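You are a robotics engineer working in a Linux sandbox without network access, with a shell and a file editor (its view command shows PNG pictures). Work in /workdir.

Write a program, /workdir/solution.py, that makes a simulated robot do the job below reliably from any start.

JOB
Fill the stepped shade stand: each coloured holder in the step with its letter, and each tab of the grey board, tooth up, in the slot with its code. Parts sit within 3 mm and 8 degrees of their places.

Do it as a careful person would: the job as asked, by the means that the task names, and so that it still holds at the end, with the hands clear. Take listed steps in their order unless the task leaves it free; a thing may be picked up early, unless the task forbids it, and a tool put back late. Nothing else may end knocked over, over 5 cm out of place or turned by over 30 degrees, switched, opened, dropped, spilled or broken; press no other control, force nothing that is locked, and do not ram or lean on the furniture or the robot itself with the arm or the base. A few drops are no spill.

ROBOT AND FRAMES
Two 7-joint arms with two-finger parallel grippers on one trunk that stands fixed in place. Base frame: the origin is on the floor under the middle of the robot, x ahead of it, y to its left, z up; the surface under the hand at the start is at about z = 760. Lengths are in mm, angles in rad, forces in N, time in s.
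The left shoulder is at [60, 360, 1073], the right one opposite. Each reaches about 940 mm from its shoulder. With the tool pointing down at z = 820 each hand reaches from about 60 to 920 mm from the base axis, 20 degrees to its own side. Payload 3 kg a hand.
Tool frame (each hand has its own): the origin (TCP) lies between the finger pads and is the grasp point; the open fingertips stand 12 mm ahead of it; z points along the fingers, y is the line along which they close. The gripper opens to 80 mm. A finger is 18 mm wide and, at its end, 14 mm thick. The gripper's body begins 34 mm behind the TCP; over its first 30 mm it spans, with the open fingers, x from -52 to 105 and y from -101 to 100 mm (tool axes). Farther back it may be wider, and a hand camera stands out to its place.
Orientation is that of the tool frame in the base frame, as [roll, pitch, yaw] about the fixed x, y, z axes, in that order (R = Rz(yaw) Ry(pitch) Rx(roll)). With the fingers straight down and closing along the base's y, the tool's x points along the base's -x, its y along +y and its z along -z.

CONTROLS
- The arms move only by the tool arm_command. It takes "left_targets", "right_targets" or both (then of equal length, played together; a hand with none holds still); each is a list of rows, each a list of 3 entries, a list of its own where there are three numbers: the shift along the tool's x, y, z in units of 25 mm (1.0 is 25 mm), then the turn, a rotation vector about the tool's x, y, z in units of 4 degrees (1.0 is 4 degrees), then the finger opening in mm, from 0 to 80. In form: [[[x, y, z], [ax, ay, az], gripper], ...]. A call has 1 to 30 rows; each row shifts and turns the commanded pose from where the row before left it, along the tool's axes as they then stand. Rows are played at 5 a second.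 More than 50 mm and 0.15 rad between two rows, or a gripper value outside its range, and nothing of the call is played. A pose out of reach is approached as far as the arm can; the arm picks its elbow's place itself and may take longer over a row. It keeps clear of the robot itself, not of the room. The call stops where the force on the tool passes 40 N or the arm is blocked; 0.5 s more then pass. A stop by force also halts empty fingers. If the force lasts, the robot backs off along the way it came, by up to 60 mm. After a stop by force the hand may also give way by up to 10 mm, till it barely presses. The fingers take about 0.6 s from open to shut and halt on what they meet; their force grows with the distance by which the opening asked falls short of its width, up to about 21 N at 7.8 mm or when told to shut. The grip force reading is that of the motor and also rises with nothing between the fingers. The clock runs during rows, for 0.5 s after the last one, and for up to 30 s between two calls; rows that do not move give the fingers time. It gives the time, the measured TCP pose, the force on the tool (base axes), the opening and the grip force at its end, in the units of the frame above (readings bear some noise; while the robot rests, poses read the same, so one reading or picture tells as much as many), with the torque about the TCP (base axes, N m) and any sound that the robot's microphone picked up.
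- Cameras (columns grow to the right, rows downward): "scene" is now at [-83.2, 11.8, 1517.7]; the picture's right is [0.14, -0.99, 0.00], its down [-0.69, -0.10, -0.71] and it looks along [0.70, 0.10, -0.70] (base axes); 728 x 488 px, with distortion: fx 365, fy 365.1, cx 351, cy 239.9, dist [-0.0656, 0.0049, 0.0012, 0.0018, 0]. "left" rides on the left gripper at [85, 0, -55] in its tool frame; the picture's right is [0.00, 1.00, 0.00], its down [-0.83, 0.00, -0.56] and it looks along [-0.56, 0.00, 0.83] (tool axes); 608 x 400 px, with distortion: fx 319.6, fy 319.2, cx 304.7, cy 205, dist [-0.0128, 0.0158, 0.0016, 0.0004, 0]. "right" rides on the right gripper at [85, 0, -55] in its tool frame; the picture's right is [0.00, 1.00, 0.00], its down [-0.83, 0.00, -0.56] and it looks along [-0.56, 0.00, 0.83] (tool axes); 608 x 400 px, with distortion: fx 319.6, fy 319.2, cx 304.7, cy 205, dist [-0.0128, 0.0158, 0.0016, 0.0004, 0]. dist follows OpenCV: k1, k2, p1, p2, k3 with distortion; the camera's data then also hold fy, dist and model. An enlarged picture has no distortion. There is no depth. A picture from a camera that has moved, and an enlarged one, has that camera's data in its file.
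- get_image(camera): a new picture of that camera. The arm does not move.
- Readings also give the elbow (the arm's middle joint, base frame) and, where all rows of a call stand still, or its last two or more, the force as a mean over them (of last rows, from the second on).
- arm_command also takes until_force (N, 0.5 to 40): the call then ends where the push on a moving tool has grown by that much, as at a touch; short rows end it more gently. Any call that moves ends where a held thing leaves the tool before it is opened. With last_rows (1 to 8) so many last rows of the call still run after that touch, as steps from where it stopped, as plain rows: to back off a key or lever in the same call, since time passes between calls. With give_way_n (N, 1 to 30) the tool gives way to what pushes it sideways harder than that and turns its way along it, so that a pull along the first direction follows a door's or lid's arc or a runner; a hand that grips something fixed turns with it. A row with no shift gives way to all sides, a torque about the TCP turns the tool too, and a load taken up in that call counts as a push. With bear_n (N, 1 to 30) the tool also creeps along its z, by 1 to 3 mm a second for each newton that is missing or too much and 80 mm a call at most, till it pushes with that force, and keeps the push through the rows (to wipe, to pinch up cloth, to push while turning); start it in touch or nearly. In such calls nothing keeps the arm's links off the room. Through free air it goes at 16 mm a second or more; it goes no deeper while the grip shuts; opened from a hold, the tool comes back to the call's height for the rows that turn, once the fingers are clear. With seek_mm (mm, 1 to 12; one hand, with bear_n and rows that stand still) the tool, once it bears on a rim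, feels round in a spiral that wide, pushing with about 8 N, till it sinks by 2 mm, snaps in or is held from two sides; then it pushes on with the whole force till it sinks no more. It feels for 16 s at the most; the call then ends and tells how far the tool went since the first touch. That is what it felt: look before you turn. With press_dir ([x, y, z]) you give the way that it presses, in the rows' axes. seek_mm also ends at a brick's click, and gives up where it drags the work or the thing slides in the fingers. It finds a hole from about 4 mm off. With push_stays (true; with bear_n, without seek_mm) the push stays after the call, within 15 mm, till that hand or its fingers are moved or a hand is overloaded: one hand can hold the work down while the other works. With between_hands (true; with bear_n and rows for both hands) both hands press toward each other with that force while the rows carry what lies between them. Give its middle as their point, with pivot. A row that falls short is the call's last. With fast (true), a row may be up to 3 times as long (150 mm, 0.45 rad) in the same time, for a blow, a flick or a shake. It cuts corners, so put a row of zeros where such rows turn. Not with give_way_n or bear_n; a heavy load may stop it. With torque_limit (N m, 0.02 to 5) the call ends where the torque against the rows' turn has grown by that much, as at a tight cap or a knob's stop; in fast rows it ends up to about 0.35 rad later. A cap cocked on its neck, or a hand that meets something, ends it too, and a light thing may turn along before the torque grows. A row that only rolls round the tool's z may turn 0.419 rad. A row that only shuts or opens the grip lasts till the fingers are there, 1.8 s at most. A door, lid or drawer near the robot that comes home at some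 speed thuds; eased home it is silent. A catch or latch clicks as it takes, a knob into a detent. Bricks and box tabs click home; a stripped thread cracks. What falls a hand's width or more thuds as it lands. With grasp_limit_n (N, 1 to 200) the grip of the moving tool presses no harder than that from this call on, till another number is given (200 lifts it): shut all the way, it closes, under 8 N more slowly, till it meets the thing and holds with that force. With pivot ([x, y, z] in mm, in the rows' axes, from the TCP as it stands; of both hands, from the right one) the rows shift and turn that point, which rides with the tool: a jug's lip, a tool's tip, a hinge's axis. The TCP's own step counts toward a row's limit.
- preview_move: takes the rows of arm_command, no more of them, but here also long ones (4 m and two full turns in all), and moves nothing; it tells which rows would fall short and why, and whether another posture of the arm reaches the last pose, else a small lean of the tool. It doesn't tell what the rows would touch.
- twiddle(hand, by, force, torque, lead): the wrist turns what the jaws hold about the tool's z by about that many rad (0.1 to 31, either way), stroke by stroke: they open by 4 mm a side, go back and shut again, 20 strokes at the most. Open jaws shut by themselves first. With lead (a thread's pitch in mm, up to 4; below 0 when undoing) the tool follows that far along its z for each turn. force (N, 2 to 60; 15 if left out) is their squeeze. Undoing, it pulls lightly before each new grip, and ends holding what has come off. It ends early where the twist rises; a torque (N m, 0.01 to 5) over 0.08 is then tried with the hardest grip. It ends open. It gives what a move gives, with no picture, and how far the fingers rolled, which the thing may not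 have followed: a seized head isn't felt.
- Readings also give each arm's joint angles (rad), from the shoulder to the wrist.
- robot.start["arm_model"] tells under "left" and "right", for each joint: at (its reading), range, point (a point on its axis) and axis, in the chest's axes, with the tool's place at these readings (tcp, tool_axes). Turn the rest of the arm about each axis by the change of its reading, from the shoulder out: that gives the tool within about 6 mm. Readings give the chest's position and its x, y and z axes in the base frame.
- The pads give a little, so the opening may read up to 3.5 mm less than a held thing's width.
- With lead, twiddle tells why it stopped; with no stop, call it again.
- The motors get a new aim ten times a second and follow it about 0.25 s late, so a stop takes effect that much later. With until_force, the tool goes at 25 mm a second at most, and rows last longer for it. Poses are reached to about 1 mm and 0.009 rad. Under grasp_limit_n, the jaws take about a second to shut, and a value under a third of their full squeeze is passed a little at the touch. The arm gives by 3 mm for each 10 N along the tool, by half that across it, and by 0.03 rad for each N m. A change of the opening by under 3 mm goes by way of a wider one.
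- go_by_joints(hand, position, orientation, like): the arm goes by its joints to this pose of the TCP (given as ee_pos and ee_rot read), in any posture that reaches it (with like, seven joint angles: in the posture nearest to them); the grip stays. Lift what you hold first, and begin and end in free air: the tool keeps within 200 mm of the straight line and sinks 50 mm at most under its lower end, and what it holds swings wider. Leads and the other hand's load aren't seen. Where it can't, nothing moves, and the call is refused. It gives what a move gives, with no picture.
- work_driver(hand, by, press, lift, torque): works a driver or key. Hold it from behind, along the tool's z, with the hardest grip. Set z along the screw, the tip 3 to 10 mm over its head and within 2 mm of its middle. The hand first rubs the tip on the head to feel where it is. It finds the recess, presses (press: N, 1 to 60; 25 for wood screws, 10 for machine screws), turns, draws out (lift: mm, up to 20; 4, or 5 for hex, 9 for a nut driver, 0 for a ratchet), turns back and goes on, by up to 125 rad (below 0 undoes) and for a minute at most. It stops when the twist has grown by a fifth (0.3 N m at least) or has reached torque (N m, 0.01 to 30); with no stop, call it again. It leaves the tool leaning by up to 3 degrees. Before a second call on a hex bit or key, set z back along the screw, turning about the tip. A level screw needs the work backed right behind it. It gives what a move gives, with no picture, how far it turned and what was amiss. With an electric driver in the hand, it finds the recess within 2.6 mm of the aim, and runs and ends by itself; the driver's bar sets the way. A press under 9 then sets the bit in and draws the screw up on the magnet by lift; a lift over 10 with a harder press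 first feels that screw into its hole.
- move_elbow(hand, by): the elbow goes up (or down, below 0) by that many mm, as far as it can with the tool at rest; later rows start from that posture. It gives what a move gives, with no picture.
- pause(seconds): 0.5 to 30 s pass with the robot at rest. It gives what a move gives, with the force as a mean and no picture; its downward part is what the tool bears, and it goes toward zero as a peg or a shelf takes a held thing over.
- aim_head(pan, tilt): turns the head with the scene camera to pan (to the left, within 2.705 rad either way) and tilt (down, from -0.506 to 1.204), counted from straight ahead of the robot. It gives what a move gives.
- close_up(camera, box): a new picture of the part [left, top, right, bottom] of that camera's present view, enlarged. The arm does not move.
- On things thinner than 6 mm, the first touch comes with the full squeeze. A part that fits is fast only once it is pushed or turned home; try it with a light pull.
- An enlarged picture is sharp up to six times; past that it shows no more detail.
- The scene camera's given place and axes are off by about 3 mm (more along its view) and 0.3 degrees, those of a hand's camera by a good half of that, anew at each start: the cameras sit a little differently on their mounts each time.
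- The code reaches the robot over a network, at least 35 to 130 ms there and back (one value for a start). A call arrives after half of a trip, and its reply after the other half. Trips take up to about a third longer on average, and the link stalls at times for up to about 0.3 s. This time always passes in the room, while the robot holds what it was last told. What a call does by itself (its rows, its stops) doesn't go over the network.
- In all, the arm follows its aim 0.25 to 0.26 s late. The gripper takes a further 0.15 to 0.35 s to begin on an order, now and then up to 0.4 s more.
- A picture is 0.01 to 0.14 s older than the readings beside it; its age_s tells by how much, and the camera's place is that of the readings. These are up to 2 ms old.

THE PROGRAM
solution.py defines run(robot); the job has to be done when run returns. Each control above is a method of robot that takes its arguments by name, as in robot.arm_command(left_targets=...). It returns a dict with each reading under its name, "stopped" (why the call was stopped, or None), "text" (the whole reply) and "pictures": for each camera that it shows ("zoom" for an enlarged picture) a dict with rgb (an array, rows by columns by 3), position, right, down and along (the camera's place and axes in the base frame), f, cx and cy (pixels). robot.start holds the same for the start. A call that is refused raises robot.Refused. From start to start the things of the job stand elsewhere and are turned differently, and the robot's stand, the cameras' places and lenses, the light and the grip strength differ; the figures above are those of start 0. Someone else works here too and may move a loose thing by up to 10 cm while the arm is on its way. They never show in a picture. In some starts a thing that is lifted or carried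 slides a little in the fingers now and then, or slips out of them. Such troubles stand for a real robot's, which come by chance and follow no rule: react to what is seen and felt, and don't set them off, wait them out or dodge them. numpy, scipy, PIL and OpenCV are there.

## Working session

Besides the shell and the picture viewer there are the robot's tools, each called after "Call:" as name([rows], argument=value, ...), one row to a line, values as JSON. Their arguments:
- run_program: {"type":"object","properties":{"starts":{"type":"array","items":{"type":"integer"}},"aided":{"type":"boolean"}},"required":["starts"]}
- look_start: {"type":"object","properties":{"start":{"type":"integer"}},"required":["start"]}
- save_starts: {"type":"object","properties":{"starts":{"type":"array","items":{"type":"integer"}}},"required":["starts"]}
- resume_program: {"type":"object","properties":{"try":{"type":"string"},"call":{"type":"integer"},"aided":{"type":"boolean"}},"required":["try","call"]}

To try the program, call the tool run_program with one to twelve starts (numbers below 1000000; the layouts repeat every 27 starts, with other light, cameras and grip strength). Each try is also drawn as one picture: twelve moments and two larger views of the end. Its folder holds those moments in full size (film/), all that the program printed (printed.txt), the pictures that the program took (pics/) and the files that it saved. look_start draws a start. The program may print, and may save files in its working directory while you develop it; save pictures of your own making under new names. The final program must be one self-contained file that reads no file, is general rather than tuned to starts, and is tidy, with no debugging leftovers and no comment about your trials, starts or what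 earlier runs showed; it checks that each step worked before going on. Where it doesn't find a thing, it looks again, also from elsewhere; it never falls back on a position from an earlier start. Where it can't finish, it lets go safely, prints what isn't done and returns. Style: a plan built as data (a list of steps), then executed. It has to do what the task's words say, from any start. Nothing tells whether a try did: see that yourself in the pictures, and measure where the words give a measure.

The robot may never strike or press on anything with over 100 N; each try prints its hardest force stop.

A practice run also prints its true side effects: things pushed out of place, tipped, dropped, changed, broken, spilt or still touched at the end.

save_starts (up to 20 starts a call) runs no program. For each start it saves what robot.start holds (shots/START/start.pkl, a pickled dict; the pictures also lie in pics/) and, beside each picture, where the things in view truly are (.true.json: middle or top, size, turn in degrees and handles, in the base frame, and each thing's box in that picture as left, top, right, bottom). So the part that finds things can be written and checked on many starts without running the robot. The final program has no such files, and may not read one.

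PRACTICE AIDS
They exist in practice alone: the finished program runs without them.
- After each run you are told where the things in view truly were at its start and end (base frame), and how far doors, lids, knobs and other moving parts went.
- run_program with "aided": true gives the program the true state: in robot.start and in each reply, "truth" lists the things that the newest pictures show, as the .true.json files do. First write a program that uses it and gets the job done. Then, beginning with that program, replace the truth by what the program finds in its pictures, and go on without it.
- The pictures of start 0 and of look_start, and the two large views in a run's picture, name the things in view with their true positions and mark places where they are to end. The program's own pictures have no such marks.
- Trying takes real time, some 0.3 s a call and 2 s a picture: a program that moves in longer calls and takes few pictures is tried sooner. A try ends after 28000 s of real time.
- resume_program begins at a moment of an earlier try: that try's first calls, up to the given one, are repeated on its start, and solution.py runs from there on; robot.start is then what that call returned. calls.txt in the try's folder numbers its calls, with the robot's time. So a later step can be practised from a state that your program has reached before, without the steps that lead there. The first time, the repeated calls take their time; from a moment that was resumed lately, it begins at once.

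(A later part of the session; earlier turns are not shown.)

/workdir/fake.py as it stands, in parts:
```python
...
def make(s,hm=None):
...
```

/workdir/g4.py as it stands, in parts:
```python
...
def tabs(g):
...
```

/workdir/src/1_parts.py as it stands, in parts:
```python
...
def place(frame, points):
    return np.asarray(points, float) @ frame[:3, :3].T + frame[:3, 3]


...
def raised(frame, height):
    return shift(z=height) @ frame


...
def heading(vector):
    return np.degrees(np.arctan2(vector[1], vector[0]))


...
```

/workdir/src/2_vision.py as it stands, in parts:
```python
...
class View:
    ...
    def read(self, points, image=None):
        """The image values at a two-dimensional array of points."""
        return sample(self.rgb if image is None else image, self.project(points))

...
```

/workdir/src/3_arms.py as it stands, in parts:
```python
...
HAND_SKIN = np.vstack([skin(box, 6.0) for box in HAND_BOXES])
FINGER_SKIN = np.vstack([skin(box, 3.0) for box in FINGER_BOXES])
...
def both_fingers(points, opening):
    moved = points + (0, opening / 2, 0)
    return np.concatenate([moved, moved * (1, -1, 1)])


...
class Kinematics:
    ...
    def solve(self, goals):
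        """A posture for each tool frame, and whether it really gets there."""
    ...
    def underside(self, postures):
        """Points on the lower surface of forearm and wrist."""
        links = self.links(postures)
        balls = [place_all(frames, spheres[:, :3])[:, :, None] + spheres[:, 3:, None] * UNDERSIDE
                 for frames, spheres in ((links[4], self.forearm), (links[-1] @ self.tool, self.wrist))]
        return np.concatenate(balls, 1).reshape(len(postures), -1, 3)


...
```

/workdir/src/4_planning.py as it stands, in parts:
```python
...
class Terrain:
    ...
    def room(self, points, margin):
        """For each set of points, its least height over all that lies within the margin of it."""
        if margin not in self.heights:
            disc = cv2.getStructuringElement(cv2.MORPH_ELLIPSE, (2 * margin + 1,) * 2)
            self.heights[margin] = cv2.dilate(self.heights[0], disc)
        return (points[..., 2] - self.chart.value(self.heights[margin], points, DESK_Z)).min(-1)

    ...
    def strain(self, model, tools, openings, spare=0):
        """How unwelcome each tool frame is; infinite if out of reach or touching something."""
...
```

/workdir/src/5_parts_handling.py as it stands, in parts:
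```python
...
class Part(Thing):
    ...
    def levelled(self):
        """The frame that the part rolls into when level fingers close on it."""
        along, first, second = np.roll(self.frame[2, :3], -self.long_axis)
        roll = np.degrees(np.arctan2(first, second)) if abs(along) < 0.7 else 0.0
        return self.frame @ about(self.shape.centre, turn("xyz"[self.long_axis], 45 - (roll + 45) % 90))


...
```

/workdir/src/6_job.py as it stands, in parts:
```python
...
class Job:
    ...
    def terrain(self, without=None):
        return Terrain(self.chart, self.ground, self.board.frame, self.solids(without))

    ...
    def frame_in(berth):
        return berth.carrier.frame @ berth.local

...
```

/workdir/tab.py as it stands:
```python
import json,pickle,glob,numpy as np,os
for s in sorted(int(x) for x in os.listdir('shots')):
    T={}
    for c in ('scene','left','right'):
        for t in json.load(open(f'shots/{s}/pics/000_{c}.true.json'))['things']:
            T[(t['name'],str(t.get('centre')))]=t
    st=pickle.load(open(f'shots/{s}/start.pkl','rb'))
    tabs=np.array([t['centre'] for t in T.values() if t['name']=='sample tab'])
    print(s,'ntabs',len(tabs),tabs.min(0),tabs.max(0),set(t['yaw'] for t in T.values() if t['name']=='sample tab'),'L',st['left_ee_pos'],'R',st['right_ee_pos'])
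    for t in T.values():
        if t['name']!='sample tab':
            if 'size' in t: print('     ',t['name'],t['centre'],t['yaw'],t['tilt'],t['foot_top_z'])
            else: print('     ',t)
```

```bash
cd /workdir; cat fake.py; cat build.py dev.py lg.py off.py; nproc; free -g
```

```text
# kinematic stand-in for planner tests
exec(open('off.py').read())
import os
def note(*a):
    if VERB: print('    ',' '.join(str(np.round(np.asarray(x,float),1).tolist()) if isinstance(x,(np.ndarray,float,np.floating)) else str(x) for x in a))
VERB=False
class FR:
    Refused=KeyError
def truth(s):
    T={}
    for c in ('scene','left','right'):
        for t in json.load(open(f'shots/{s}/pics/000_{c}.true.json'))['things']: T[(t['name'],str(t.get('centre')))]=t
    return list(T.values())
def make(s,hm=None):
    r=FR();r.start=pickle.load(open(f'shots/{s}/start.pkl','rb'));T=truth(s)
    j=Job(r);B=j.board.frame=j.stand.frame=true_board({'truth':T});j.chart=Chart(place(B,(60,0,0)),400,620,1.0)
    x,y,_=np.moveaxis(place(inv(B),j.chart.at(760)),-1,0);g=np.zeros(x.shape,np.float32)
    for cx,cy,rr,h in [(48,-353,41,245),(156,-271,52,140),(167,-122,26,66),(147,-155,24,100),(171,-163,9,115),(258,-41,60,70)]: g[np.hypot(x-cx,y-cy)<rr]=h
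    if hm: g=np.float32(Chart(j.chart.xy.mean((0,1)),396,618,6.).value(np.load(hm),j.chart.xy,0))
    j.ground=g+760
    for l,(x,z) in zip('ABC',STEPS): j.homes[j.holders[l]]=Berth(j.stand,shift(x,0,z),6.)
    for c,f in zip('C3 A1 B4 B2 C4 A2 A3 C2 B1 C1 A4 B3'.split(),j.sockets): j.tabs[c].frame=j.frame_in(f)
    j.H=[t for t in T if t['name']=='tab holder']
    return j
def show(legs):
    o=''
    for a,g,b in legs:
        ln=np.degrees(np.arcsin(g.frame[1,2] if g.width!=9.6 else g.frame[0,2]));o+=(a.side[0] if g.width!=9.6 else a.side[0].upper())+(f'{ln:+.0f}' if abs(ln)>1 else '')+(f'@{g.frame[1,3]:.0f}' if abs(g.frame[1,3])>1 else '')
    return o
if __name__=='__main__':
  for s in map(int,sys.argv[1:]):
    j=make(s,os.environ.get('HM'));t=time.time()
    H=sorted(j.H,key=lambda h:h['centre'][1]);H=[H[0],H[2],H[1]]
    out=[]
    for flip in (0,180):
      for l,h in zip('ABC',H): j.holders[l].frame=shift(*h['centre'])@turn('z',h['yaw']+90+flip)@turn('y',h['tilt'] if h['tilt']>30 else 0)@shift(0,0,-12)
      def do(p):
        try: legs=j.legs_home(p);o=show(legs);j.busy_arm=legs[-1][0]
        except Trouble as e: o='FAIL'
        p.frame=j.frame_in(j.homes[p]);out.append(p.code+':'+o)
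      for p in j.holders.values(): do(p)
      out.append('|')
    for l in 'ABC':
        for _ in range(4): do(max([t for c,t in j.tabs.items() if c[0]==l and not j.at_home(t)],key=j.urgency))
    print(s,j.board.frame[:2,3],' '.join(out),round(time.time()-t),flush=True)
import sys,glob,re,pickle,numpy as np
mode=sys.argv[1]
parts=sorted(glob.glob('src/[0-9]*.py'))
text=''.join(open(p).read() for p in parts)
for extra in sys.argv[2:]: text+='\n\n'+open(extra).read()
if mode=='dev':
    st=pickle.load(open('shots/0/start.pkl','rb'))
    base={k:st[k] for k in ('arm_model','chest position','chest axes')}
    text+='\n_BASE=%r\n'%pickle.dumps(base)+open('dev.py').read()
else:
    text=''.join(l for l in text.splitlines(True) if not re.match(r'\s*note\(',l)).rstrip()+'\n'
open('solution.py','w').write(text)
print(len(text.splitlines()),'lines')


# ---- development wrapper
import pickle as _pk, time as _tm
class _Spy:
    def __init__(s, robot):
        s._r = robot; s.Refused = robot.Refused; s.start = dict(robot.start); s.n = 0; s.t = s.start.get('t'); s.truth = s.start.get('truth')
        if 'arm_model' not in s.start or 'left' not in s.start.get('pictures', {}):
            base = _pk.loads(_BASE)
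            for k in base:
                if k == 'pictures' or k not in s.start: s.start[k] = base[k]
        s.f = open('log.pkl', 'wb'); s._keep('start', {}, s.start)
    def _keep(s, name, kw, r):
        r = dict(r)
        if r.get('pictures'):
            r['pictures'] = {k: dict(p, rgb=cv2.imencode('.png', p['rgb'])[1]) for k, p in r['pictures'].items()}
        _pk.dump((name, kw, r), s.f); s.f.flush()
    def __getattr__(s, name):
        def call(**kw):
            s.n += 1
            try:
                r = getattr(s._r, name)(**kw)
            except s.Refused as e:
                s._keep(name, kw, {'refused': str(e)}); raise
            s._keep(name, kw, r); s.t = r.get('t', s.t); s.reply = r
            return r
        return call
_run = run
_DEV = None
def note(*a):
    line = ' '.join(str(np.round(np.asarray(x, float), 2).tolist()) if isinstance(x, (np.ndarray, float, np.floating)) else str(x) for x in a)
    with open('notes.txt', 'a') as f: f.write(f'[{_DEV.n} t{_DEV.t}] {line}\n')
def run(robot):
    global _DEV
    _DEV = _Spy(robot)
    t = _tm.process_time(); w = _tm.time()
    try:
        _run(_DEV)
    finally:
        note('END cpu', _tm.process_time() - t, 'wall', _tm.time() - w)
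import pickle,cv2,numpy as np,glob,sys
def load(d):
    out=[]
    f=open(d+'/log.pkl','rb')
    while True:
        try: n,kw,r=pickle.load(f)
        except (EOFError,pickle.UnpicklingError): break
        if r.get('pictures'):
            r['pictures']={k:dict(p,rgb=cv2.imdecode(p['rgb'],1)) for k,p in r['pictures'].items()}
        out.append((n,kw,r))
    return out
def montage(path,ims,cols,scale=1,labels=None):
    W,H=int(608*scale),int(400*scale)
    t=[]
    for i,im in enumerate(ims):
        im=np.ascontiguousarray(np.clip(im,0,255).astype(np.uint8))
        if im.ndim==2: im=np.dstack([im]*3)
        k=min(W/im.shape[1],H/im.shape[0]);im=cv2.resize(im,None,fx=k,fy=k,interpolation=cv2.INTER_AREA)
        c=np.zeros((H,W,3),np.uint8);c[:im.shape[0],:im.shape[1]]=im[:H,:W]
        cv2.putText(c,str(labels[i] if labels else i),(3,14),0,.5,(255,255,0),1);t.append(c)
    while len(t)%cols: t.append(t[0]*0)
    cv2.imwrite(path,np.vstack([np.hstack(t[i:i+cols]) for i in range(0,len(t),cols)])[:,:,::-1])
if __name__=='__main__':
    # lg.py rundir cols scale [call numbers or a:b]
    L=load(sys.argv[1]);sel=[]
    for a in sys.argv[4:]:
        sel+=list(range(*map(int,a.split(':')))) if ':' in a else [int(a)]
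    idx=[i for i,(n,kw,r) in enumerate(L) if n in('close_up','get_image') and (not sel or i in sel)]
    montage('v/a.png',[list(L[i][2]['pictures'].values())[0]['rgb'] for i in idx],int(sys.argv[2]),float(sys.argv[3]),idx)
import pickle,json,time,glob,lg,sys
exec(''.join(open(p).read() for p in sorted(glob.glob('src/[0-9]*.py'))))
def note(*a): pass
np.set_printoptions(suppress=True,precision=2,linewidth=170)
def views_of(d):
    L=lg.load(d);st=L[0][2]
    lens={k:Lens(st['pictures'][k]) for k in ('scene','left','right')}
    V={k:[] for k in lens};last=st;A={}
    for i,(n,kw,r) in enumerate(L):
        if 'left_ee_pos' in r: last=r
        if n=='close_up' and 'pictures' in r:
            k=kw['camera'];sol=[];P=None
            if k!='scene':
                P=shift(*last[k+'_ee_pos']);P[:3,:3]=Rotation.from_euler('xyz',last[k+'_ee_rot']).as_matrix();sol=[(P,gripper_boxes(last[k+'_gripper_width'])[len(HAND_BOXES):])]
            v=View(r['pictures']['zoom'],lens[k],camera_frame(r['pictures']['zoom']) if P is None else P@CAMERA_MOUNT,sol);v.tool=P;v.call=i;v.truth=r.get('truth');V[k].append(v);A[i]=v
    V['all']=A
    return st,lens,V
def true_board(st):
    tabs=np.array([t['centre'] for t in st['truth'] if t['name']=='sample tab']);c=(tabs.min(0)+tabs.max(0))/2-[34,0,28]
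    return shift(c[0],c[1],766)
def overlay(v,*pairs,k=2):
    im=cv2.resize(v.rgb,None,fx=k,fy=k,interpolation=cv2.INTER_CUBIC).clip(0,255).astype(np.uint8)
    for (shape,frame),col in zip(pairs,[(0,255,0),(255,0,255),(0,255,255)]*9):
        _,px,_=v.edge_points(shape,frame)
        for p in px: cv2.circle(im,tuple(int(round(x)) for x in (p+.5)*k-.5),1,col,-1)
    return im
2
               total        used        free      shared  buff/cache   available
Mem:               3           0           3           0           0           3
Swap:              0           0           0
```

```bash
cd /workdir; export OMP_NUM_THREADS=1; cat > t11.py <<'E'
exec(open('fake.py').read().split("if __name__")[0])
s=int(sys.argv[1]);j=make(s)
for p in j.holders.values(): p.frame=j.frame_in(j.homes[p])
for c,t in j.tabs.items():
    if c[0]!='C': t.frame=j.frame_in(j.homes[t])
part=j.tabs['C1'];ter=j.terrain(part)
frames,w,taking,leaving,dis=map(np.array,zip(*part.grips))
for arm in j.arms:
    d=ter.strain(arm.model,part.levelled()@frames,taking)
    a=ter.strain(arm.model,raised(j.frame_in(j.homes[part]),2.5)@frames,leaving)
    tools=part.levelled()@frames
    ps,re=arm.model.solve(tools)
    for k in range(len(frames)):
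        fing=place(tools[k],both_fingers(FINGER_SKIN,taking[k]))[None]
        bulk=place(tools[k],HAND_SKIN)[None]
        print(arm.side,w[k],frames[k][:3,3],frames[k][:3,2],'hd',round(heading(tools[k][:,1])-90),re[k],d[k],a[k],ter.room(fing,1).round(1),ter.room(bulk,4).round(1),ter.room(arm.model.underside(ps[k:k+1]),4).round(1))
E
python3 t11.py 0 | cut -c1-150 | grep right
```

```text
right 3.0 [ 0.  0. 35.] [ 0.   -0.5  -0.87] hd -90 False inf inf [20.1] [-67.7] [12.4]
right 3.0 [ 0.  0. 37.] [ 0.   -0.5  -0.87] hd -90 False inf inf [22.1] [-65.7] [14.4]
right 9.6 [ 0.  0. 46.] [ 0.5   0.   -0.87] hd 0 True inf 2.0 [19.1] [-18.1] [85.1]
right 3.0 [ 0.    0.   35.62] [ 0.   -0.38 -0.92] hd -90 False inf inf [21.1] [-55.4] [21.7]
right 3.0 [ 0.    0.   37.62] [ 0.   -0.38 -0.92] hd -90 False inf inf [23.1] [-53.4] [23.7]
right 9.6 [ 0.  0. 46.] [ 0.38  0.   -0.92] hd 0 True inf 0.0 [19.5] [-14.8] [82.2]
right 3.0 [ 0.    0.   36.25] [ 0.   -0.26 -0.97] hd -90 False inf inf [22.3] [-40.7] [60.7]
right 3.0 [ 0.    0.   38.25] [ 0.   -0.26 -0.97] hd -90 False inf inf [24.3] [-38.7] [62.7]
right 9.6 [ 0.  0. 46.] [ 0.26  0.   -0.97] hd 0 True inf 0.5234835677392569 [20.1] [-13.4] [114.4]
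right 3.0 [ 0.    0.   36.88] [ 0.   -0.13 -0.99] hd -90 False inf inf [23.8] [-27.4] [48.8]
right 3.0 [ 0.    0.   38.88] [ 0.   -0.13 -0.99] hd -90 False inf inf [25.8] [-25.4] [50.8]
right 9.6 [ 0.  0. 46.] [ 0.13  0.   -0.99] hd 0 True inf inf [21.3] [-11.2] [81.4]
right 3.0 [ 0.   0.  37.5] [ 0. -0. -1.] hd -90 False inf inf [25.5] [-22.5] [104.4]
right 3.0 [ 0.   0.  39.5] [ 0. -0. -1.] hd -90 False inf inf [27.5] [-20.5] [106.4]
right 9.6 [ 0.  0. 46.] [ 0.  0. -1.] hd 0 True inf inf [22.] [-8.] [112.9]
right 3.0 [ 0.    0.   36.88] [ 0.    0.13 -0.99] hd -90 True inf inf [23.8] [-26.3] [66.2]
right 3.0 [ 0.    0.   38.88] [ 0.    0.13 -0.99] hd -90 True inf inf [25.8] [-24.3] [68.2]
right 9.6 [ 0.  0. 46.] [-0.13  0.   -0.99] hd 0 True inf inf [21.3] [-5.4] [75.4]
right 3.0 [ 0.    0.   36.25] [ 0.    0.26 -0.97] hd -90 True inf inf [22.3] [-30.6] [61.8]
right 3.0 [ 0.    0.   38.25] [ 0.    0.26 -0.97] hd -90 True inf inf [24.3] [-28.6] [63.8]
right 9.6 [ 0.  0. 46.] [-0.26  0.   -0.97] hd 0 True 2.15274262132382 inf [20.1] [6.9] [48.1]
right 3.0 [ 0.    0.   35.62] [ 0.    0.38 -0.92] hd -90 True inf 2.277804962187416 [21.1] [-41.5] [54.8]
right 3.0 [ 0.    0.   37.62] [ 0.    0.38 -0.92] hd -90 True inf 2.2718778161404902 [23.1] [-39.5] [56.8]
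right 9.6 [ 0.  0. 46.] [-0.38  0.   -0.92] hd 0 False inf inf [19.5] [16.1] [42.2]
right 3.0 [ 0.  0. 35.] [ 0.    0.5  -0.87] hd -90 True inf 0.8695744045941805 [20.1] [-53.6] [45.5]
right 3.0 [ 0.  0. 37.] [ 0.    0.5  -0.87] hd -90 True inf 0.8786638879792819 [22.1] [-51.6] [47.5]
right 9.6 [ 0.  0. 46.] [-0.5   0.   -0.87] hd 0 False inf inf [19.1] [-7.5] [35.9]
right 3.0 [ 0.  0. 35.] [ 0.   -0.5  -0.87] hd 90 True inf inf [20.1] [-49.7] [12.4]
right 3.0 [ 0.  0. 37.] [ 0.   -0.5  -0.87] hd 90 True inf inf [22.1] [-47.7] [14.4]
right 9.6 [ 0.  0. 46.] [ 0.5   0.   -0.87] hd -180 True inf 0.0 [19.1] [-18.1] [85.1]
right 3.0 [ 0.    0.   35.62] [ 0.   -0.38 -0.92] hd 90 True inf inf [21.1] [-40.7] [21.7]
right 3.0 [ 0.    0.   37.62] [ 0.   -0.38 -0.92] hd 90 True inf inf [23.1] [-38.7] [23.7]
right 9.6 [ 0.  0. 46.] [ 0.38  0.   -0.92] hd -180 True inf 0.0 [19.5] [-14.8] [82.2]
right 3.0 [ 0.    0.   36.25] [ 0.   -0.26 -0.97] hd 90 True inf inf [22.3] [-26.4] [60.7]
right 3.0 [ 0.    0.   38.25] [ 0.   -0.26 -0.97] hd 90 True inf inf [24.3] [-24.4] [62.7]
right 9.6 [ 0.  0. 46.] [ 0.26  0.   -0.97] hd -180 True inf 0.5198822517570034 [20.1] [-13.4] [114.4]
right 3.0 [ 0.    0.   36.88] [ 0.   -0.13 -0.99] hd 90 True inf inf [23.8] [-12.1] [48.8]
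right 3.0 [ 0.    0.   38.88] [ 0.   -0.13 -0.99] hd 90 True inf inf [25.8] [-10.1] [50.8]
right 9.6 [ 0.  0. 46.] [ 0.13  0.   -0.99] hd -180 True inf inf [21.3] [-11.2] [81.4]
right 3.0 [ 0.   0.  37.5] [ 0.  0. -1.] hd 90 True inf inf [25.5] [-22.5] [104.4]
right 3.0 [ 0.   0.  39.5] [ 0.  0. -1.] hd 90 True inf inf [27.5] [-20.5] [106.4]
right 9.6 [ 0.  0. 46.] [-0.  0. -1.] hd -180 True inf inf [22.] [-8.] [112.9]
right 3.0 [ 0.    0.   36.88] [ 0.    0.13 -0.99] hd 90 True inf inf [23.8] [-26.3] [66.2]
right 3.0 [ 0.    0.   38.88] [ 0.    0.13 -0.99] hd 90 True inf inf [25.8] [-24.3] [68.2]
right 9.6 [ 0.  0. 46.] [-0.13  0.   -0.99] hd -180 True inf inf [21.3] [-5.4] [75.4]
right 3.0 [ 0.    0.   36.25] [ 0.    0.26 -0.97] hd 90 True inf 1.5168922575538262 [22.3] [-30.6] [61.8]
right 3.0 [ 0.    0.   38.25] [ 0.    0.26 -0.97] hd 90 True inf 1.5031037028703769 [24.3] [-28.6] [63.8]
right 9.6 [ 0.  0. 46.] [-0.26  0.   -0.97] hd -180 True inf inf [20.1] [-7.2] [48.1]
right 3.0 [ 0.    0.   35.62] [ 0.    0.38 -0.92] hd 90 True inf 0.35360048205372907 [21.1] [-41.5] [54.8]
right 3.0 [ 0.    0.   37.62] [ 0.    0.38 -0.92] hd 90 True inf 0.3415529685336698 [23.1] [-39.5] [56.8]
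right 9.6 [ 0.  0. 46.] [-0.38  0.   -0.92] hd -180 False inf inf [19.5] [-22.1] [42.2]
right 3.0 [ 0.  0. 35.] [ 0.    0.5  -0.87] hd 90 True inf 0.0 [20.1] [-53.6] [45.5]
right 3.0 [ 0.  0. 37.] [ 0.    0.5  -0.87] hd 90 True inf 0.0 [22.1] [-51.6] [47.5]
right 9.6 [ 0.  0. 46.] [-0.5   0.   -0.87] hd -180 False inf inf [19.1] [-36.8] [35.9]
```

```bash
cd /workdir; python3 build.py dev; python3 tab.py 2>/dev/null | cut -c1-190 | head -30
```

```text
1670 lines
0 ntabs 12 [648. -66. 794.] [700. 286. 794.] {-90.0} L [577.7, 392.3, 1048.3] R [656.3, -21.5, 1095.9]
      tab holder [636.0, -125.0, 772.0] -14.0 0 [760.0, 784.0]
      tab holder [560.0, 320.0, 777.0] 135.0 8 [759.0, 795.0]
      tab holder [565.0, 110.0, 778.0] -90.0 0 [766.0, 790.0]
      pink flask lid [688.0, -243.0, 975.0] -90.0 0 [955.0, 995.0]
1 ntabs 12 [ 648. -216.  794.] [700. 136. 794.] {-90.0} L [585.7, 217.4, 1042.1] R [627.8, -233.0, 1119.4]
      tab holder [584.0, -252.0, 777.0] -96.0 7 [759.0, 795.0]
      tab holder [506.0, 76.0, 772.0] -77.0 90 [760.0, 784.0]
      tab holder [575.0, -84.0, 778.0] -84.0 0 [766.0, 790.0]
      pink flask lid [688.0, -393.0, 975.0] -90.0 0 [955.0, 995.0]
2 ntabs 12 [ 698. -166.  794.] [750. 186. 794.] {-90.0} L [545.3, 306.4, 1044.4] R [546.1, -121.2, 1020.8]
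      tab holder [619.0, -159.0, 778.0] -105.0 0 [766.0, 790.0]
      tab holder [645.0, 235.0, 776.0] 74.0 5 [759.0, 793.0]
      tab holder [595.0, 44.0, 778.0] -94.0 0 [766.0, 790.0]
      pink flask lid [738.0, -343.0, 975.0] -90.0 0 [955.0, 995.0]
3 ntabs 12 [ 648. -166.  794.] [700. 186. 794.] {-90.0} L [468.7, 330.9, 1109.4] R [518.7, -132.1, 1053.6]
      tab holder [569.0, -280.0, 772.0] 38.0 0 [760.0, 784.0]
      tab holder [556.0, 240.0, 776.0] -105.0 5 [760.0, 792.0]
      tab holder [560.0, -114.0, 778.0] -148.0 0 [766.0, 790.0]
      pink flask lid [688.0, -343.0, 975.0] -90.0 0 [955.0, 995.0]
4 ntabs 12 [ 698. -216.  794.] [750. 136. 794.] {-90.0} L [548.4, 283.7, 1081.6] R [514.9, -158.1, 1032.8]
      tab holder [653.0, -294.0, 772.0] -135.0 0 [760.0, 784.0]
      tab holder [630.0, 139.0, 778.0] -138.0 0 [766.0, 790.0]
      tab holder [615.0, -40.0, 778.0] -90.0 0 [766.0, 790.0]
      {'name': 'lamp head', 'centre': [773.0, 390.0, 1257.0], 'handles': [[750.0, 382.0, 1287.0]], 'moves': 'turns', 'axis': [-0.97, 0.23, 0.0], 'pivot': [826.0, 448.0, 1273.0], 'now': -0.0,
5 ntabs 12 [748. -66. 794.] [800. 286. 794.] {-90.0} L [471.0, 298.5, 1034.1] R [680.1, -145.5, 1022.2]
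      tab holder [691.0, -62.0, 778.0] -72.0 0 [766.0, 790.0]
      tab holder [694.0, 332.0, 776.0] 110.0 6 [760.0, 793.0]
      tab holder [653.0, 65.0, 778.0] -139.0 0 [766.0, 790.0]
      pink flask lid [788.0, -243.0, 975.0] -90.0 0 [955.0, 995.0]
```

Call:
run_program(starts=[0,3,12,21], aided=true)

```text
start 0: the program ran to its end; ended at 570 s after 334 calls; force stops 0; side effects: powder jar lid was changed; picture: runs/013_start0/film.png
truly, at the start (base frame, mm): sample tab middle [648.0, 252.0, 794.0], turned -90.0 degrees; sample tab middle [700.0, 286.0, 794.0], turned -90.0 degrees; sample tab middle [648.0, 2.0, 794.0], turned -90.0 degrees; sample tab middle [700.0, -32.0, 794.0], turned -90.0 degrees; tab holder middle [636.0, -125.0, 772.0], turned -14.0 degrees; sample tab middle [648.0, -66.0, 794.0], turned -90.0 degrees; sample tab middle [700.0, 218.0, 794.0], turned -90.0 degrees; sample tab middle [700.0, -66.0, 794.0], turned -90.0 degrees; sample tab middle [648.0, 286.0, 794.0], turned -90.0 degrees; tab holder middle [560.0, 320.0, 777.0], turned 135.0 degrees; sample tab middle [700.0, 2.0, 794.0], turned -90.0 degrees; sample tab middle [648.0, -32.0, 794.0], turned -90.0 degrees; sample tab middle [648.0, 218.0, 794.0], turned -90.0 degrees; sample tab middle [700.0, 252.0, 794.0], turned -90.0 degrees; tab holder middle [565.0, 110.0, 778.0], turned -90.0 degrees; pink flask lid middle [688.0, -243.0, 975.0], turned -90.0 degrees
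truly, at the end (base frame, mm): sample tab middle [640.0, 148.0, 814.0], turned -90.0 degrees; sample tab middle [640.0, 123.0, 814.0], turned -90.0 degrees; sample tab middle [640.0, 98.0, 814.0], turned -90.0 degrees; sample tab middle [640.0, 73.0, 814.0], turned -90.0 degrees; tab holder middle [634.0, 110.0, 788.0], turned -90.0 degrees; sample tab middle [678.0, 148.0, 825.0], turned -90.0 degrees; sample tab middle [678.0, 123.0, 825.0], turned -90.0 degrees; sample tab middle [678.0, 98.0, 825.0], turned -89.0 degrees; sample tab middle [678.0, 73.0, 825.0], turned -90.0 degrees; tab holder middle [672.0, 110.0, 799.0], turned -90.0 degrees; sample tab middle [716.0, 147.0, 836.0], turned -90.0 degrees; sample tab middle [716.0, 122.0, 836.0], turned -90.0 degrees; sample tab middle [716.0, 97.0, 836.0], turned -90.0 degrees; sample tab middle [717.0, 72.0, 836.0], turned -90.0 degrees; tab holder middle [710.0, 110.0, 810.0], turned -90.0 degrees; pink flask lid middle [688.0, -243.0, 975.0], turned -90.0 degrees
truly, parts that move: lamp head turns from 0 (shut) to 35 (open) degrees: -0 at the start, -0 to -0 on the way, -0 at the end; powder jar lid turns from 0 (shut) to 170 (open) degrees: 128 at the start, 128 to 163.2 on the way, 163.2 at the end; tweezers slide lock slides from 0 (shut) to 80 (open) mm: 0 at the start, 0 to 0 on the way, 0 at the end
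seat holder B: holder B has moved
All holders and tabs are in their places.

start 3: the program ran to its end; ended at 811 s after 398 calls; force stops 0; side effects: none; picture: runs/013_start3/film.png
truly, at the start (base frame, mm): sample tab middle [648.0, 152.0, 794.0], turned -90.0 degrees; sample tab middle [700.0, 186.0, 794.0], turned -90.0 degrees; sample tab middle [648.0, -98.0, 794.0], turned -90.0 degrees; sample tab middle [700.0, -132.0, 794.0], turned -90.0 degrees; tab holder middle [569.0, -280.0, 772.0], turned 38.0 degrees; sample tab middle [648.0, -166.0, 794.0], turned -90.0 degrees; sample tab middle [700.0, 118.0, 794.0], turned -90.0 degrees; sample tab middle [700.0, -166.0, 794.0], turned -90.0 degrees; sample tab middle [648.0, 186.0, 794.0], turned -90.0 degrees; tab holder middle [556.0, 240.0, 776.0], turned -105.0 degrees; sample tab middle [700.0, -98.0, 794.0], turned -90.0 degrees; sample tab middle [648.0, -132.0, 794.0], turned -90.0 degrees; sample tab middle [648.0, 118.0, 794.0], turned -90.0 degrees; sample tab middle [700.0, 152.0, 794.0], turned -90.0 degrees; tab holder middle [560.0, -114.0, 778.0], turned -148.0 degrees; pink flask lid middle [688.0, -343.0, 975.0], turned -90.0 degrees
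truly, at the end (base frame, mm): sample tab middle [640.0, 47.0, 814.0], turned -90.0 degrees; sample tab middle [640.0, 22.0, 814.0], turned -90.0 degrees; sample tab middle [640.0, -3.0, 814.0], turned -90.0 degrees; sample tab middle [640.0, -28.0, 814.0], turned -90.0 degrees; tab holder middle [634.0, 10.0, 788.0], turned -90.0 degrees; sample tab middle [648.0, -166.0, 794.0], turned -90.0 degrees; sample tab middle [700.0, 118.0, 794.0], turned -90.0 degrees; sample tab middle [700.0, -166.0, 794.0], turned -90.0 degrees; sample tab middle [648.0, 186.0, 794.0], turned -90.0 degrees; tab holder middle [672.0, 10.0, 799.0], turned -90.0 degrees; sample tab middle [716.0, 47.0, 836.0], turned -90.0 degrees; sample tab middle [716.0, 22.0, 836.0], turned -90.0 degrees; sample tab middle [716.0, -3.0, 836.0], turned -90.0 degrees; sample tab middle [717.0, -28.0, 836.0], turned -90.0 degrees; tab holder middle [710.0, 10.0, 810.0], turned -90.0 degrees; pink flask lid middle [688.0, -343.0, 975.0], turned -90.0 degrees
truly, parts that move: lamp head turns from 0 (shut) to 35 (open) degrees: -0 at the start, -0 to -0 on the way, -0 at the end; powder jar lid turns from 0 (shut) to 170 (open) degrees: 128 at the start, 128 to 128 on the way, 128 at the end; tweezers slide lock slides from 0 (shut) to 80 (open) mm: 0 at the start, 0 to 0 on the way, 0 at the end
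find holder B: holder B is nowhere to be seen
find holder B: holder B is nowhere to be seen
find holder B: holder B is nowhere to be seen
seat holder B: holder B does not go in
seat holder B: no hand has room to take holder B or to put it in
seat holder B: no hand has room to take holder B or to put it in
put a tab into holder B: holder B is not in its step
put a tab into holder B: holder B is not in its step
put a tab into holder B: holder B is not in its step
put a tab into holder B: holder B is not in its step
put a tab into holder B: holder B is not in its step
put a tab into holder B: holder B is not in its step
put a tab into holder B: holder B is not in its step
put a tab into holder B: holder B is not in its step
put a tab into holder B: holder B is not in its step
put a tab into holder B: holder B is not in its step
put a tab into holder B: holder B is not in its step
put a tab into holder B: holder B is not in its step
put a tab into holder C: tab C2 does not go in
put a tab into holder C: tab C2 is nowhere to be seen
put a tab into holder C: tab C2 is nowhere to be seen
Not in place: holder B, tab B1, tab B2, tab B3, tab B4, tab C2

start 12: the program ran to its end; ended at 754 s after 322 calls; force stops 0; side effects: powder jar lid was changed; picture: runs/013_start12/film.png
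truly, at the start (base frame, mm): sample tab middle [698.0, 102.0, 794.0], turned -90.0 degrees; sample tab middle [750.0, 136.0, 794.0], turned -90.0 degrees; sample tab middle [698.0, -148.0, 794.0], turned -90.0 degrees; sample tab middle [750.0, -182.0, 794.0], turned -90.0 degrees; tab holder middle [637.0, -352.0, 772.0], turned -173.0 degrees; sample tab middle [698.0, -216.0, 794.0], turned -90.0 degrees; sample tab middle [750.0, 68.0, 794.0], turned -90.0 degrees; sample tab middle [750.0, -216.0, 794.0], turned -90.0 degrees; sample tab middle [698.0, 136.0, 794.0], turned -90.0 degrees; tab holder middle [716.0, 240.0, 772.0], turned -156.0 degrees; sample tab middle [750.0, -148.0, 794.0], turned -90.0 degrees; sample tab middle [698.0, -182.0, 794.0], turned -90.0 degrees; sample tab middle [698.0, 68.0, 794.0], turned -90.0 degrees; sample tab middle [750.0, 102.0, 794.0], turned -90.0 degrees; tab holder middle [615.0, -40.0, 778.0], turned -90.0 degrees; lamp head middle [773.0, 390.0, 1257.0], turned to -0.0 degrees (shut 0.0, open 35.0)
truly, at the end (base frame, mm): sample tab middle [690.0, -3.0, 814.0], turned -90.0 degrees; sample tab middle [750.0, 136.0, 794.0], turned -90.0 degrees; sample tab middle [698.0, -148.0, 794.0], turned -90.0 degrees; sample tab middle [750.0, -182.0, 794.0], turned -90.0 degrees; tab holder middle [684.0, -40.0, 788.0], turned -90.0 degrees; sample tab middle [728.0, -2.0, 825.0], turned -90.0 degrees; sample tab middle [728.0, -28.0, 825.0], turned -90.0 degrees; sample tab middle [728.0, -52.0, 825.0], turned -89.0 degrees; sample tab middle [728.0, -77.0, 825.0], turned -90.0 degrees; tab holder middle [722.0, -40.0, 799.0], turned -90.0 degrees; sample tab middle [750.0, -148.0, 794.0], turned -90.0 degrees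; sample tab middle [698.0, -182.0, 794.0], turned -90.0 degrees; sample tab middle [698.0, 68.0, 794.0], turned -90.0 degrees; sample tab middle [750.0, 102.0, 794.0], turned -90.0 degrees; tab holder middle [760.0, -40.0, 810.0], turned -90.0 degrees; pink flask lid middle [738.0, -393.0, 975.0], turned -90.0 degrees
truly, parts that move: lamp head turns from 0 (shut) to 35 (open) degrees: -0 at the start, -0 to -0 on the way, -0 at the end; powder jar lid turns from 0 (shut) to 170 (open) degrees: 128 at the start, 128 to 161.8 on the way, 161.8 at the end; locking tweezers leaf turns from 0 (shut) to 4 (open) degrees: 4.5 at the start, 4.5 to 4.5 on the way, 4.5 at the end; tweezers slide lock slides from 0 (shut) to 80 (open) mm: 0 at the start, 0 to 0 on the way, 0 at the end
seat holder C: holder C does not go in
seat holder C: holder C is nowhere to be seen
seat holder C: holder C is nowhere to be seen
put a tab into holder A: holder A is not in its step
put a tab into holder A: holder A is not in its step
put a tab into holder A: holder A is not in its step
put a tab into holder A: holder A is not in its step
put a tab into holder A: holder A is not in its step
put a tab into holder A: holder A is not in its step
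put a tab into holder A: holder A is not in its step
put a tab into holder A: holder A is not in its step
put a tab into holder A: holder A is not in its step
put a tab into holder B: tab B1 does not go in
put a tab into holder B: tab B1 is nowhere to be seen
put a tab into holder B: tab B1 is nowhere to be seen
put a tab into holder B: tab B1 is nowhere to be seen
put a tab into holder C: holder C is not in its step
put a tab into holder C: holder C is not in its step
put a tab into holder C: holder C is not in its step
put a tab into holder C: holder C is not in its step
put a tab into holder C: holder C is not in its step
put a tab into holder C: holder C is not in its step
put a tab into holder C: holder C is not in its step
put a tab into holder C: holder C is not in its step
put a tab into holder C: holder C is not in its step
put a tab into holder C: holder C is not in its step
put a tab into holder C: holder C is not in its step
put a tab into holder C: holder C is not in its step
Not in place: holder A, holder C, tab A2, tab A3, tab A4, tab B1, tab C1, tab C2, tab C3, tab C4

start 21: the program ran to its end; ended at 466 s after 232 calls; force stops 0; side effects: none; picture: runs/013_start21/film.png
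truly, at the start (base frame, mm): sample tab middle [698.0, 202.0, 794.0], turned -90.0 degrees; sample tab middle [750.0, 236.0, 794.0], turned -90.0 degrees; sample tab middle [698.0, -48.0, 794.0], turned -90.0 degrees; sample tab middle [750.0, -82.0, 794.0], turned -90.0 degrees; tab holder middle [646.0, -264.0, 772.0], turned -126.0 degrees; sample tab middle [698.0, -116.0, 794.0], turned -90.0 degrees; sample tab middle [750.0, 168.0, 794.0], turned -90.0 degrees; sample tab middle [750.0, -116.0, 794.0], turned -90.0 degrees; sample tab middle [698.0, 236.0, 794.0], turned -90.0 degrees; tab holder middle [740.0, 357.0, 772.0], turned 147.0 degrees; sample tab middle [750.0, -48.0, 794.0], turned -90.0 degrees; sample tab middle [698.0, -82.0, 794.0], turned -90.0 degrees; sample tab middle [698.0, 168.0, 794.0], turned -90.0 degrees; sample tab middle [750.0, 202.0, 794.0], turned -90.0 degrees; tab holder middle [651.0, 239.0, 778.0], turned 103.0 degrees; lamp button middle [757.0, 450.0, 1302.0], slid to -0.0 (shut 0.0, open 3.0)
truly, at the end (base frame, mm): sample tab middle [697.0, 202.0, 794.0], turned -90.0 degrees; sample tab middle [749.0, 236.0, 794.0], turned -90.0 degrees; sample tab middle [698.0, -48.0, 794.0], turned -90.0 degrees; sample tab middle [750.0, -82.0, 794.0], turned -90.0 degrees; tab holder middle [646.0, -264.0, 772.0], turned -126.0 degrees; sample tab middle [728.0, 97.0, 825.0], turned -90.0 degrees; sample tab middle [728.0, 72.0, 825.0], turned -90.0 degrees; sample tab middle [728.0, 47.0, 825.0], turned -90.0 degrees; sample tab middle [728.0, 22.0, 825.0], turned -90.0 degrees; tab holder middle [722.0, 60.0, 799.0], turned -90.0 degrees; sample tab middle [750.0, -48.0, 794.0], turned -90.0 degrees; sample tab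 middle [766.0, 73.0, 836.0], turned -90.0 degrees; sample tab middle [766.0, 48.0, 836.0], turned -90.0 degrees; sample tab middle [766.0, 23.0, 836.0], turned -89.0 degrees; tab holder middle [760.0, 60.0, 810.0], turned -90.0 degrees; pink flask lid middle [738.0, -293.0, 975.0], turned -90.0 degrees
truly, parts that move: lamp button slides from 0 (shut) to 3 (open) mm: -0 at the start, -0 to -0 on the way, -0 at the end; lamp head turns from 0 (shut) to 35 (open) degrees: -0 at the start, -0 to -0 on the way, -0 at the end; powder jar lid turns from 0 (shut) to 170 (open) degrees: 128 at the start, 128 to 128 on the way, 128 at the end; tweezers slide lock slides from 0 (shut) to 80 (open) mm: 0 at the start, 0 to 0 on the way, 0 at the end
read the tabs: the codes of the tabs are not clear
read the tabs: the codes of the tabs are not clear
seat holder A: no hand has room to take holder A or to put it in
seat holder A: no hand has room to take holder A or to put it in
seat holder A: no hand has room to take holder A or to put it in
put a tab into holder A: holder A is not in its step
put a tab into holder A: holder A is not in its step
put a tab into holder A: holder A is not in its step
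put a tab into holder A: holder A is not in its step
put a tab into holder A: holder A is not in its step
put a tab into holder A: holder A is not in its step
put a tab into holder A: holder A is not in its step
put a tab into holder A: holder A is not in its step
put a tab into holder A: holder A is not in its step
put a tab into holder A: holder A is not in its step
put a tab into holder A: holder A is not in its step
put a tab into holder A: holder A is not in its step
put a tab into holder C: no hand has room to take tab C1 or to put it in
put a tab into holder C: no hand has room to take tab C1 or to put it in
put a tab into holder C: no hand has room to take tab C1 or to put it in
Not in place: holder A, tab A1, tab A2, tab A3, tab A4, tab C1
```

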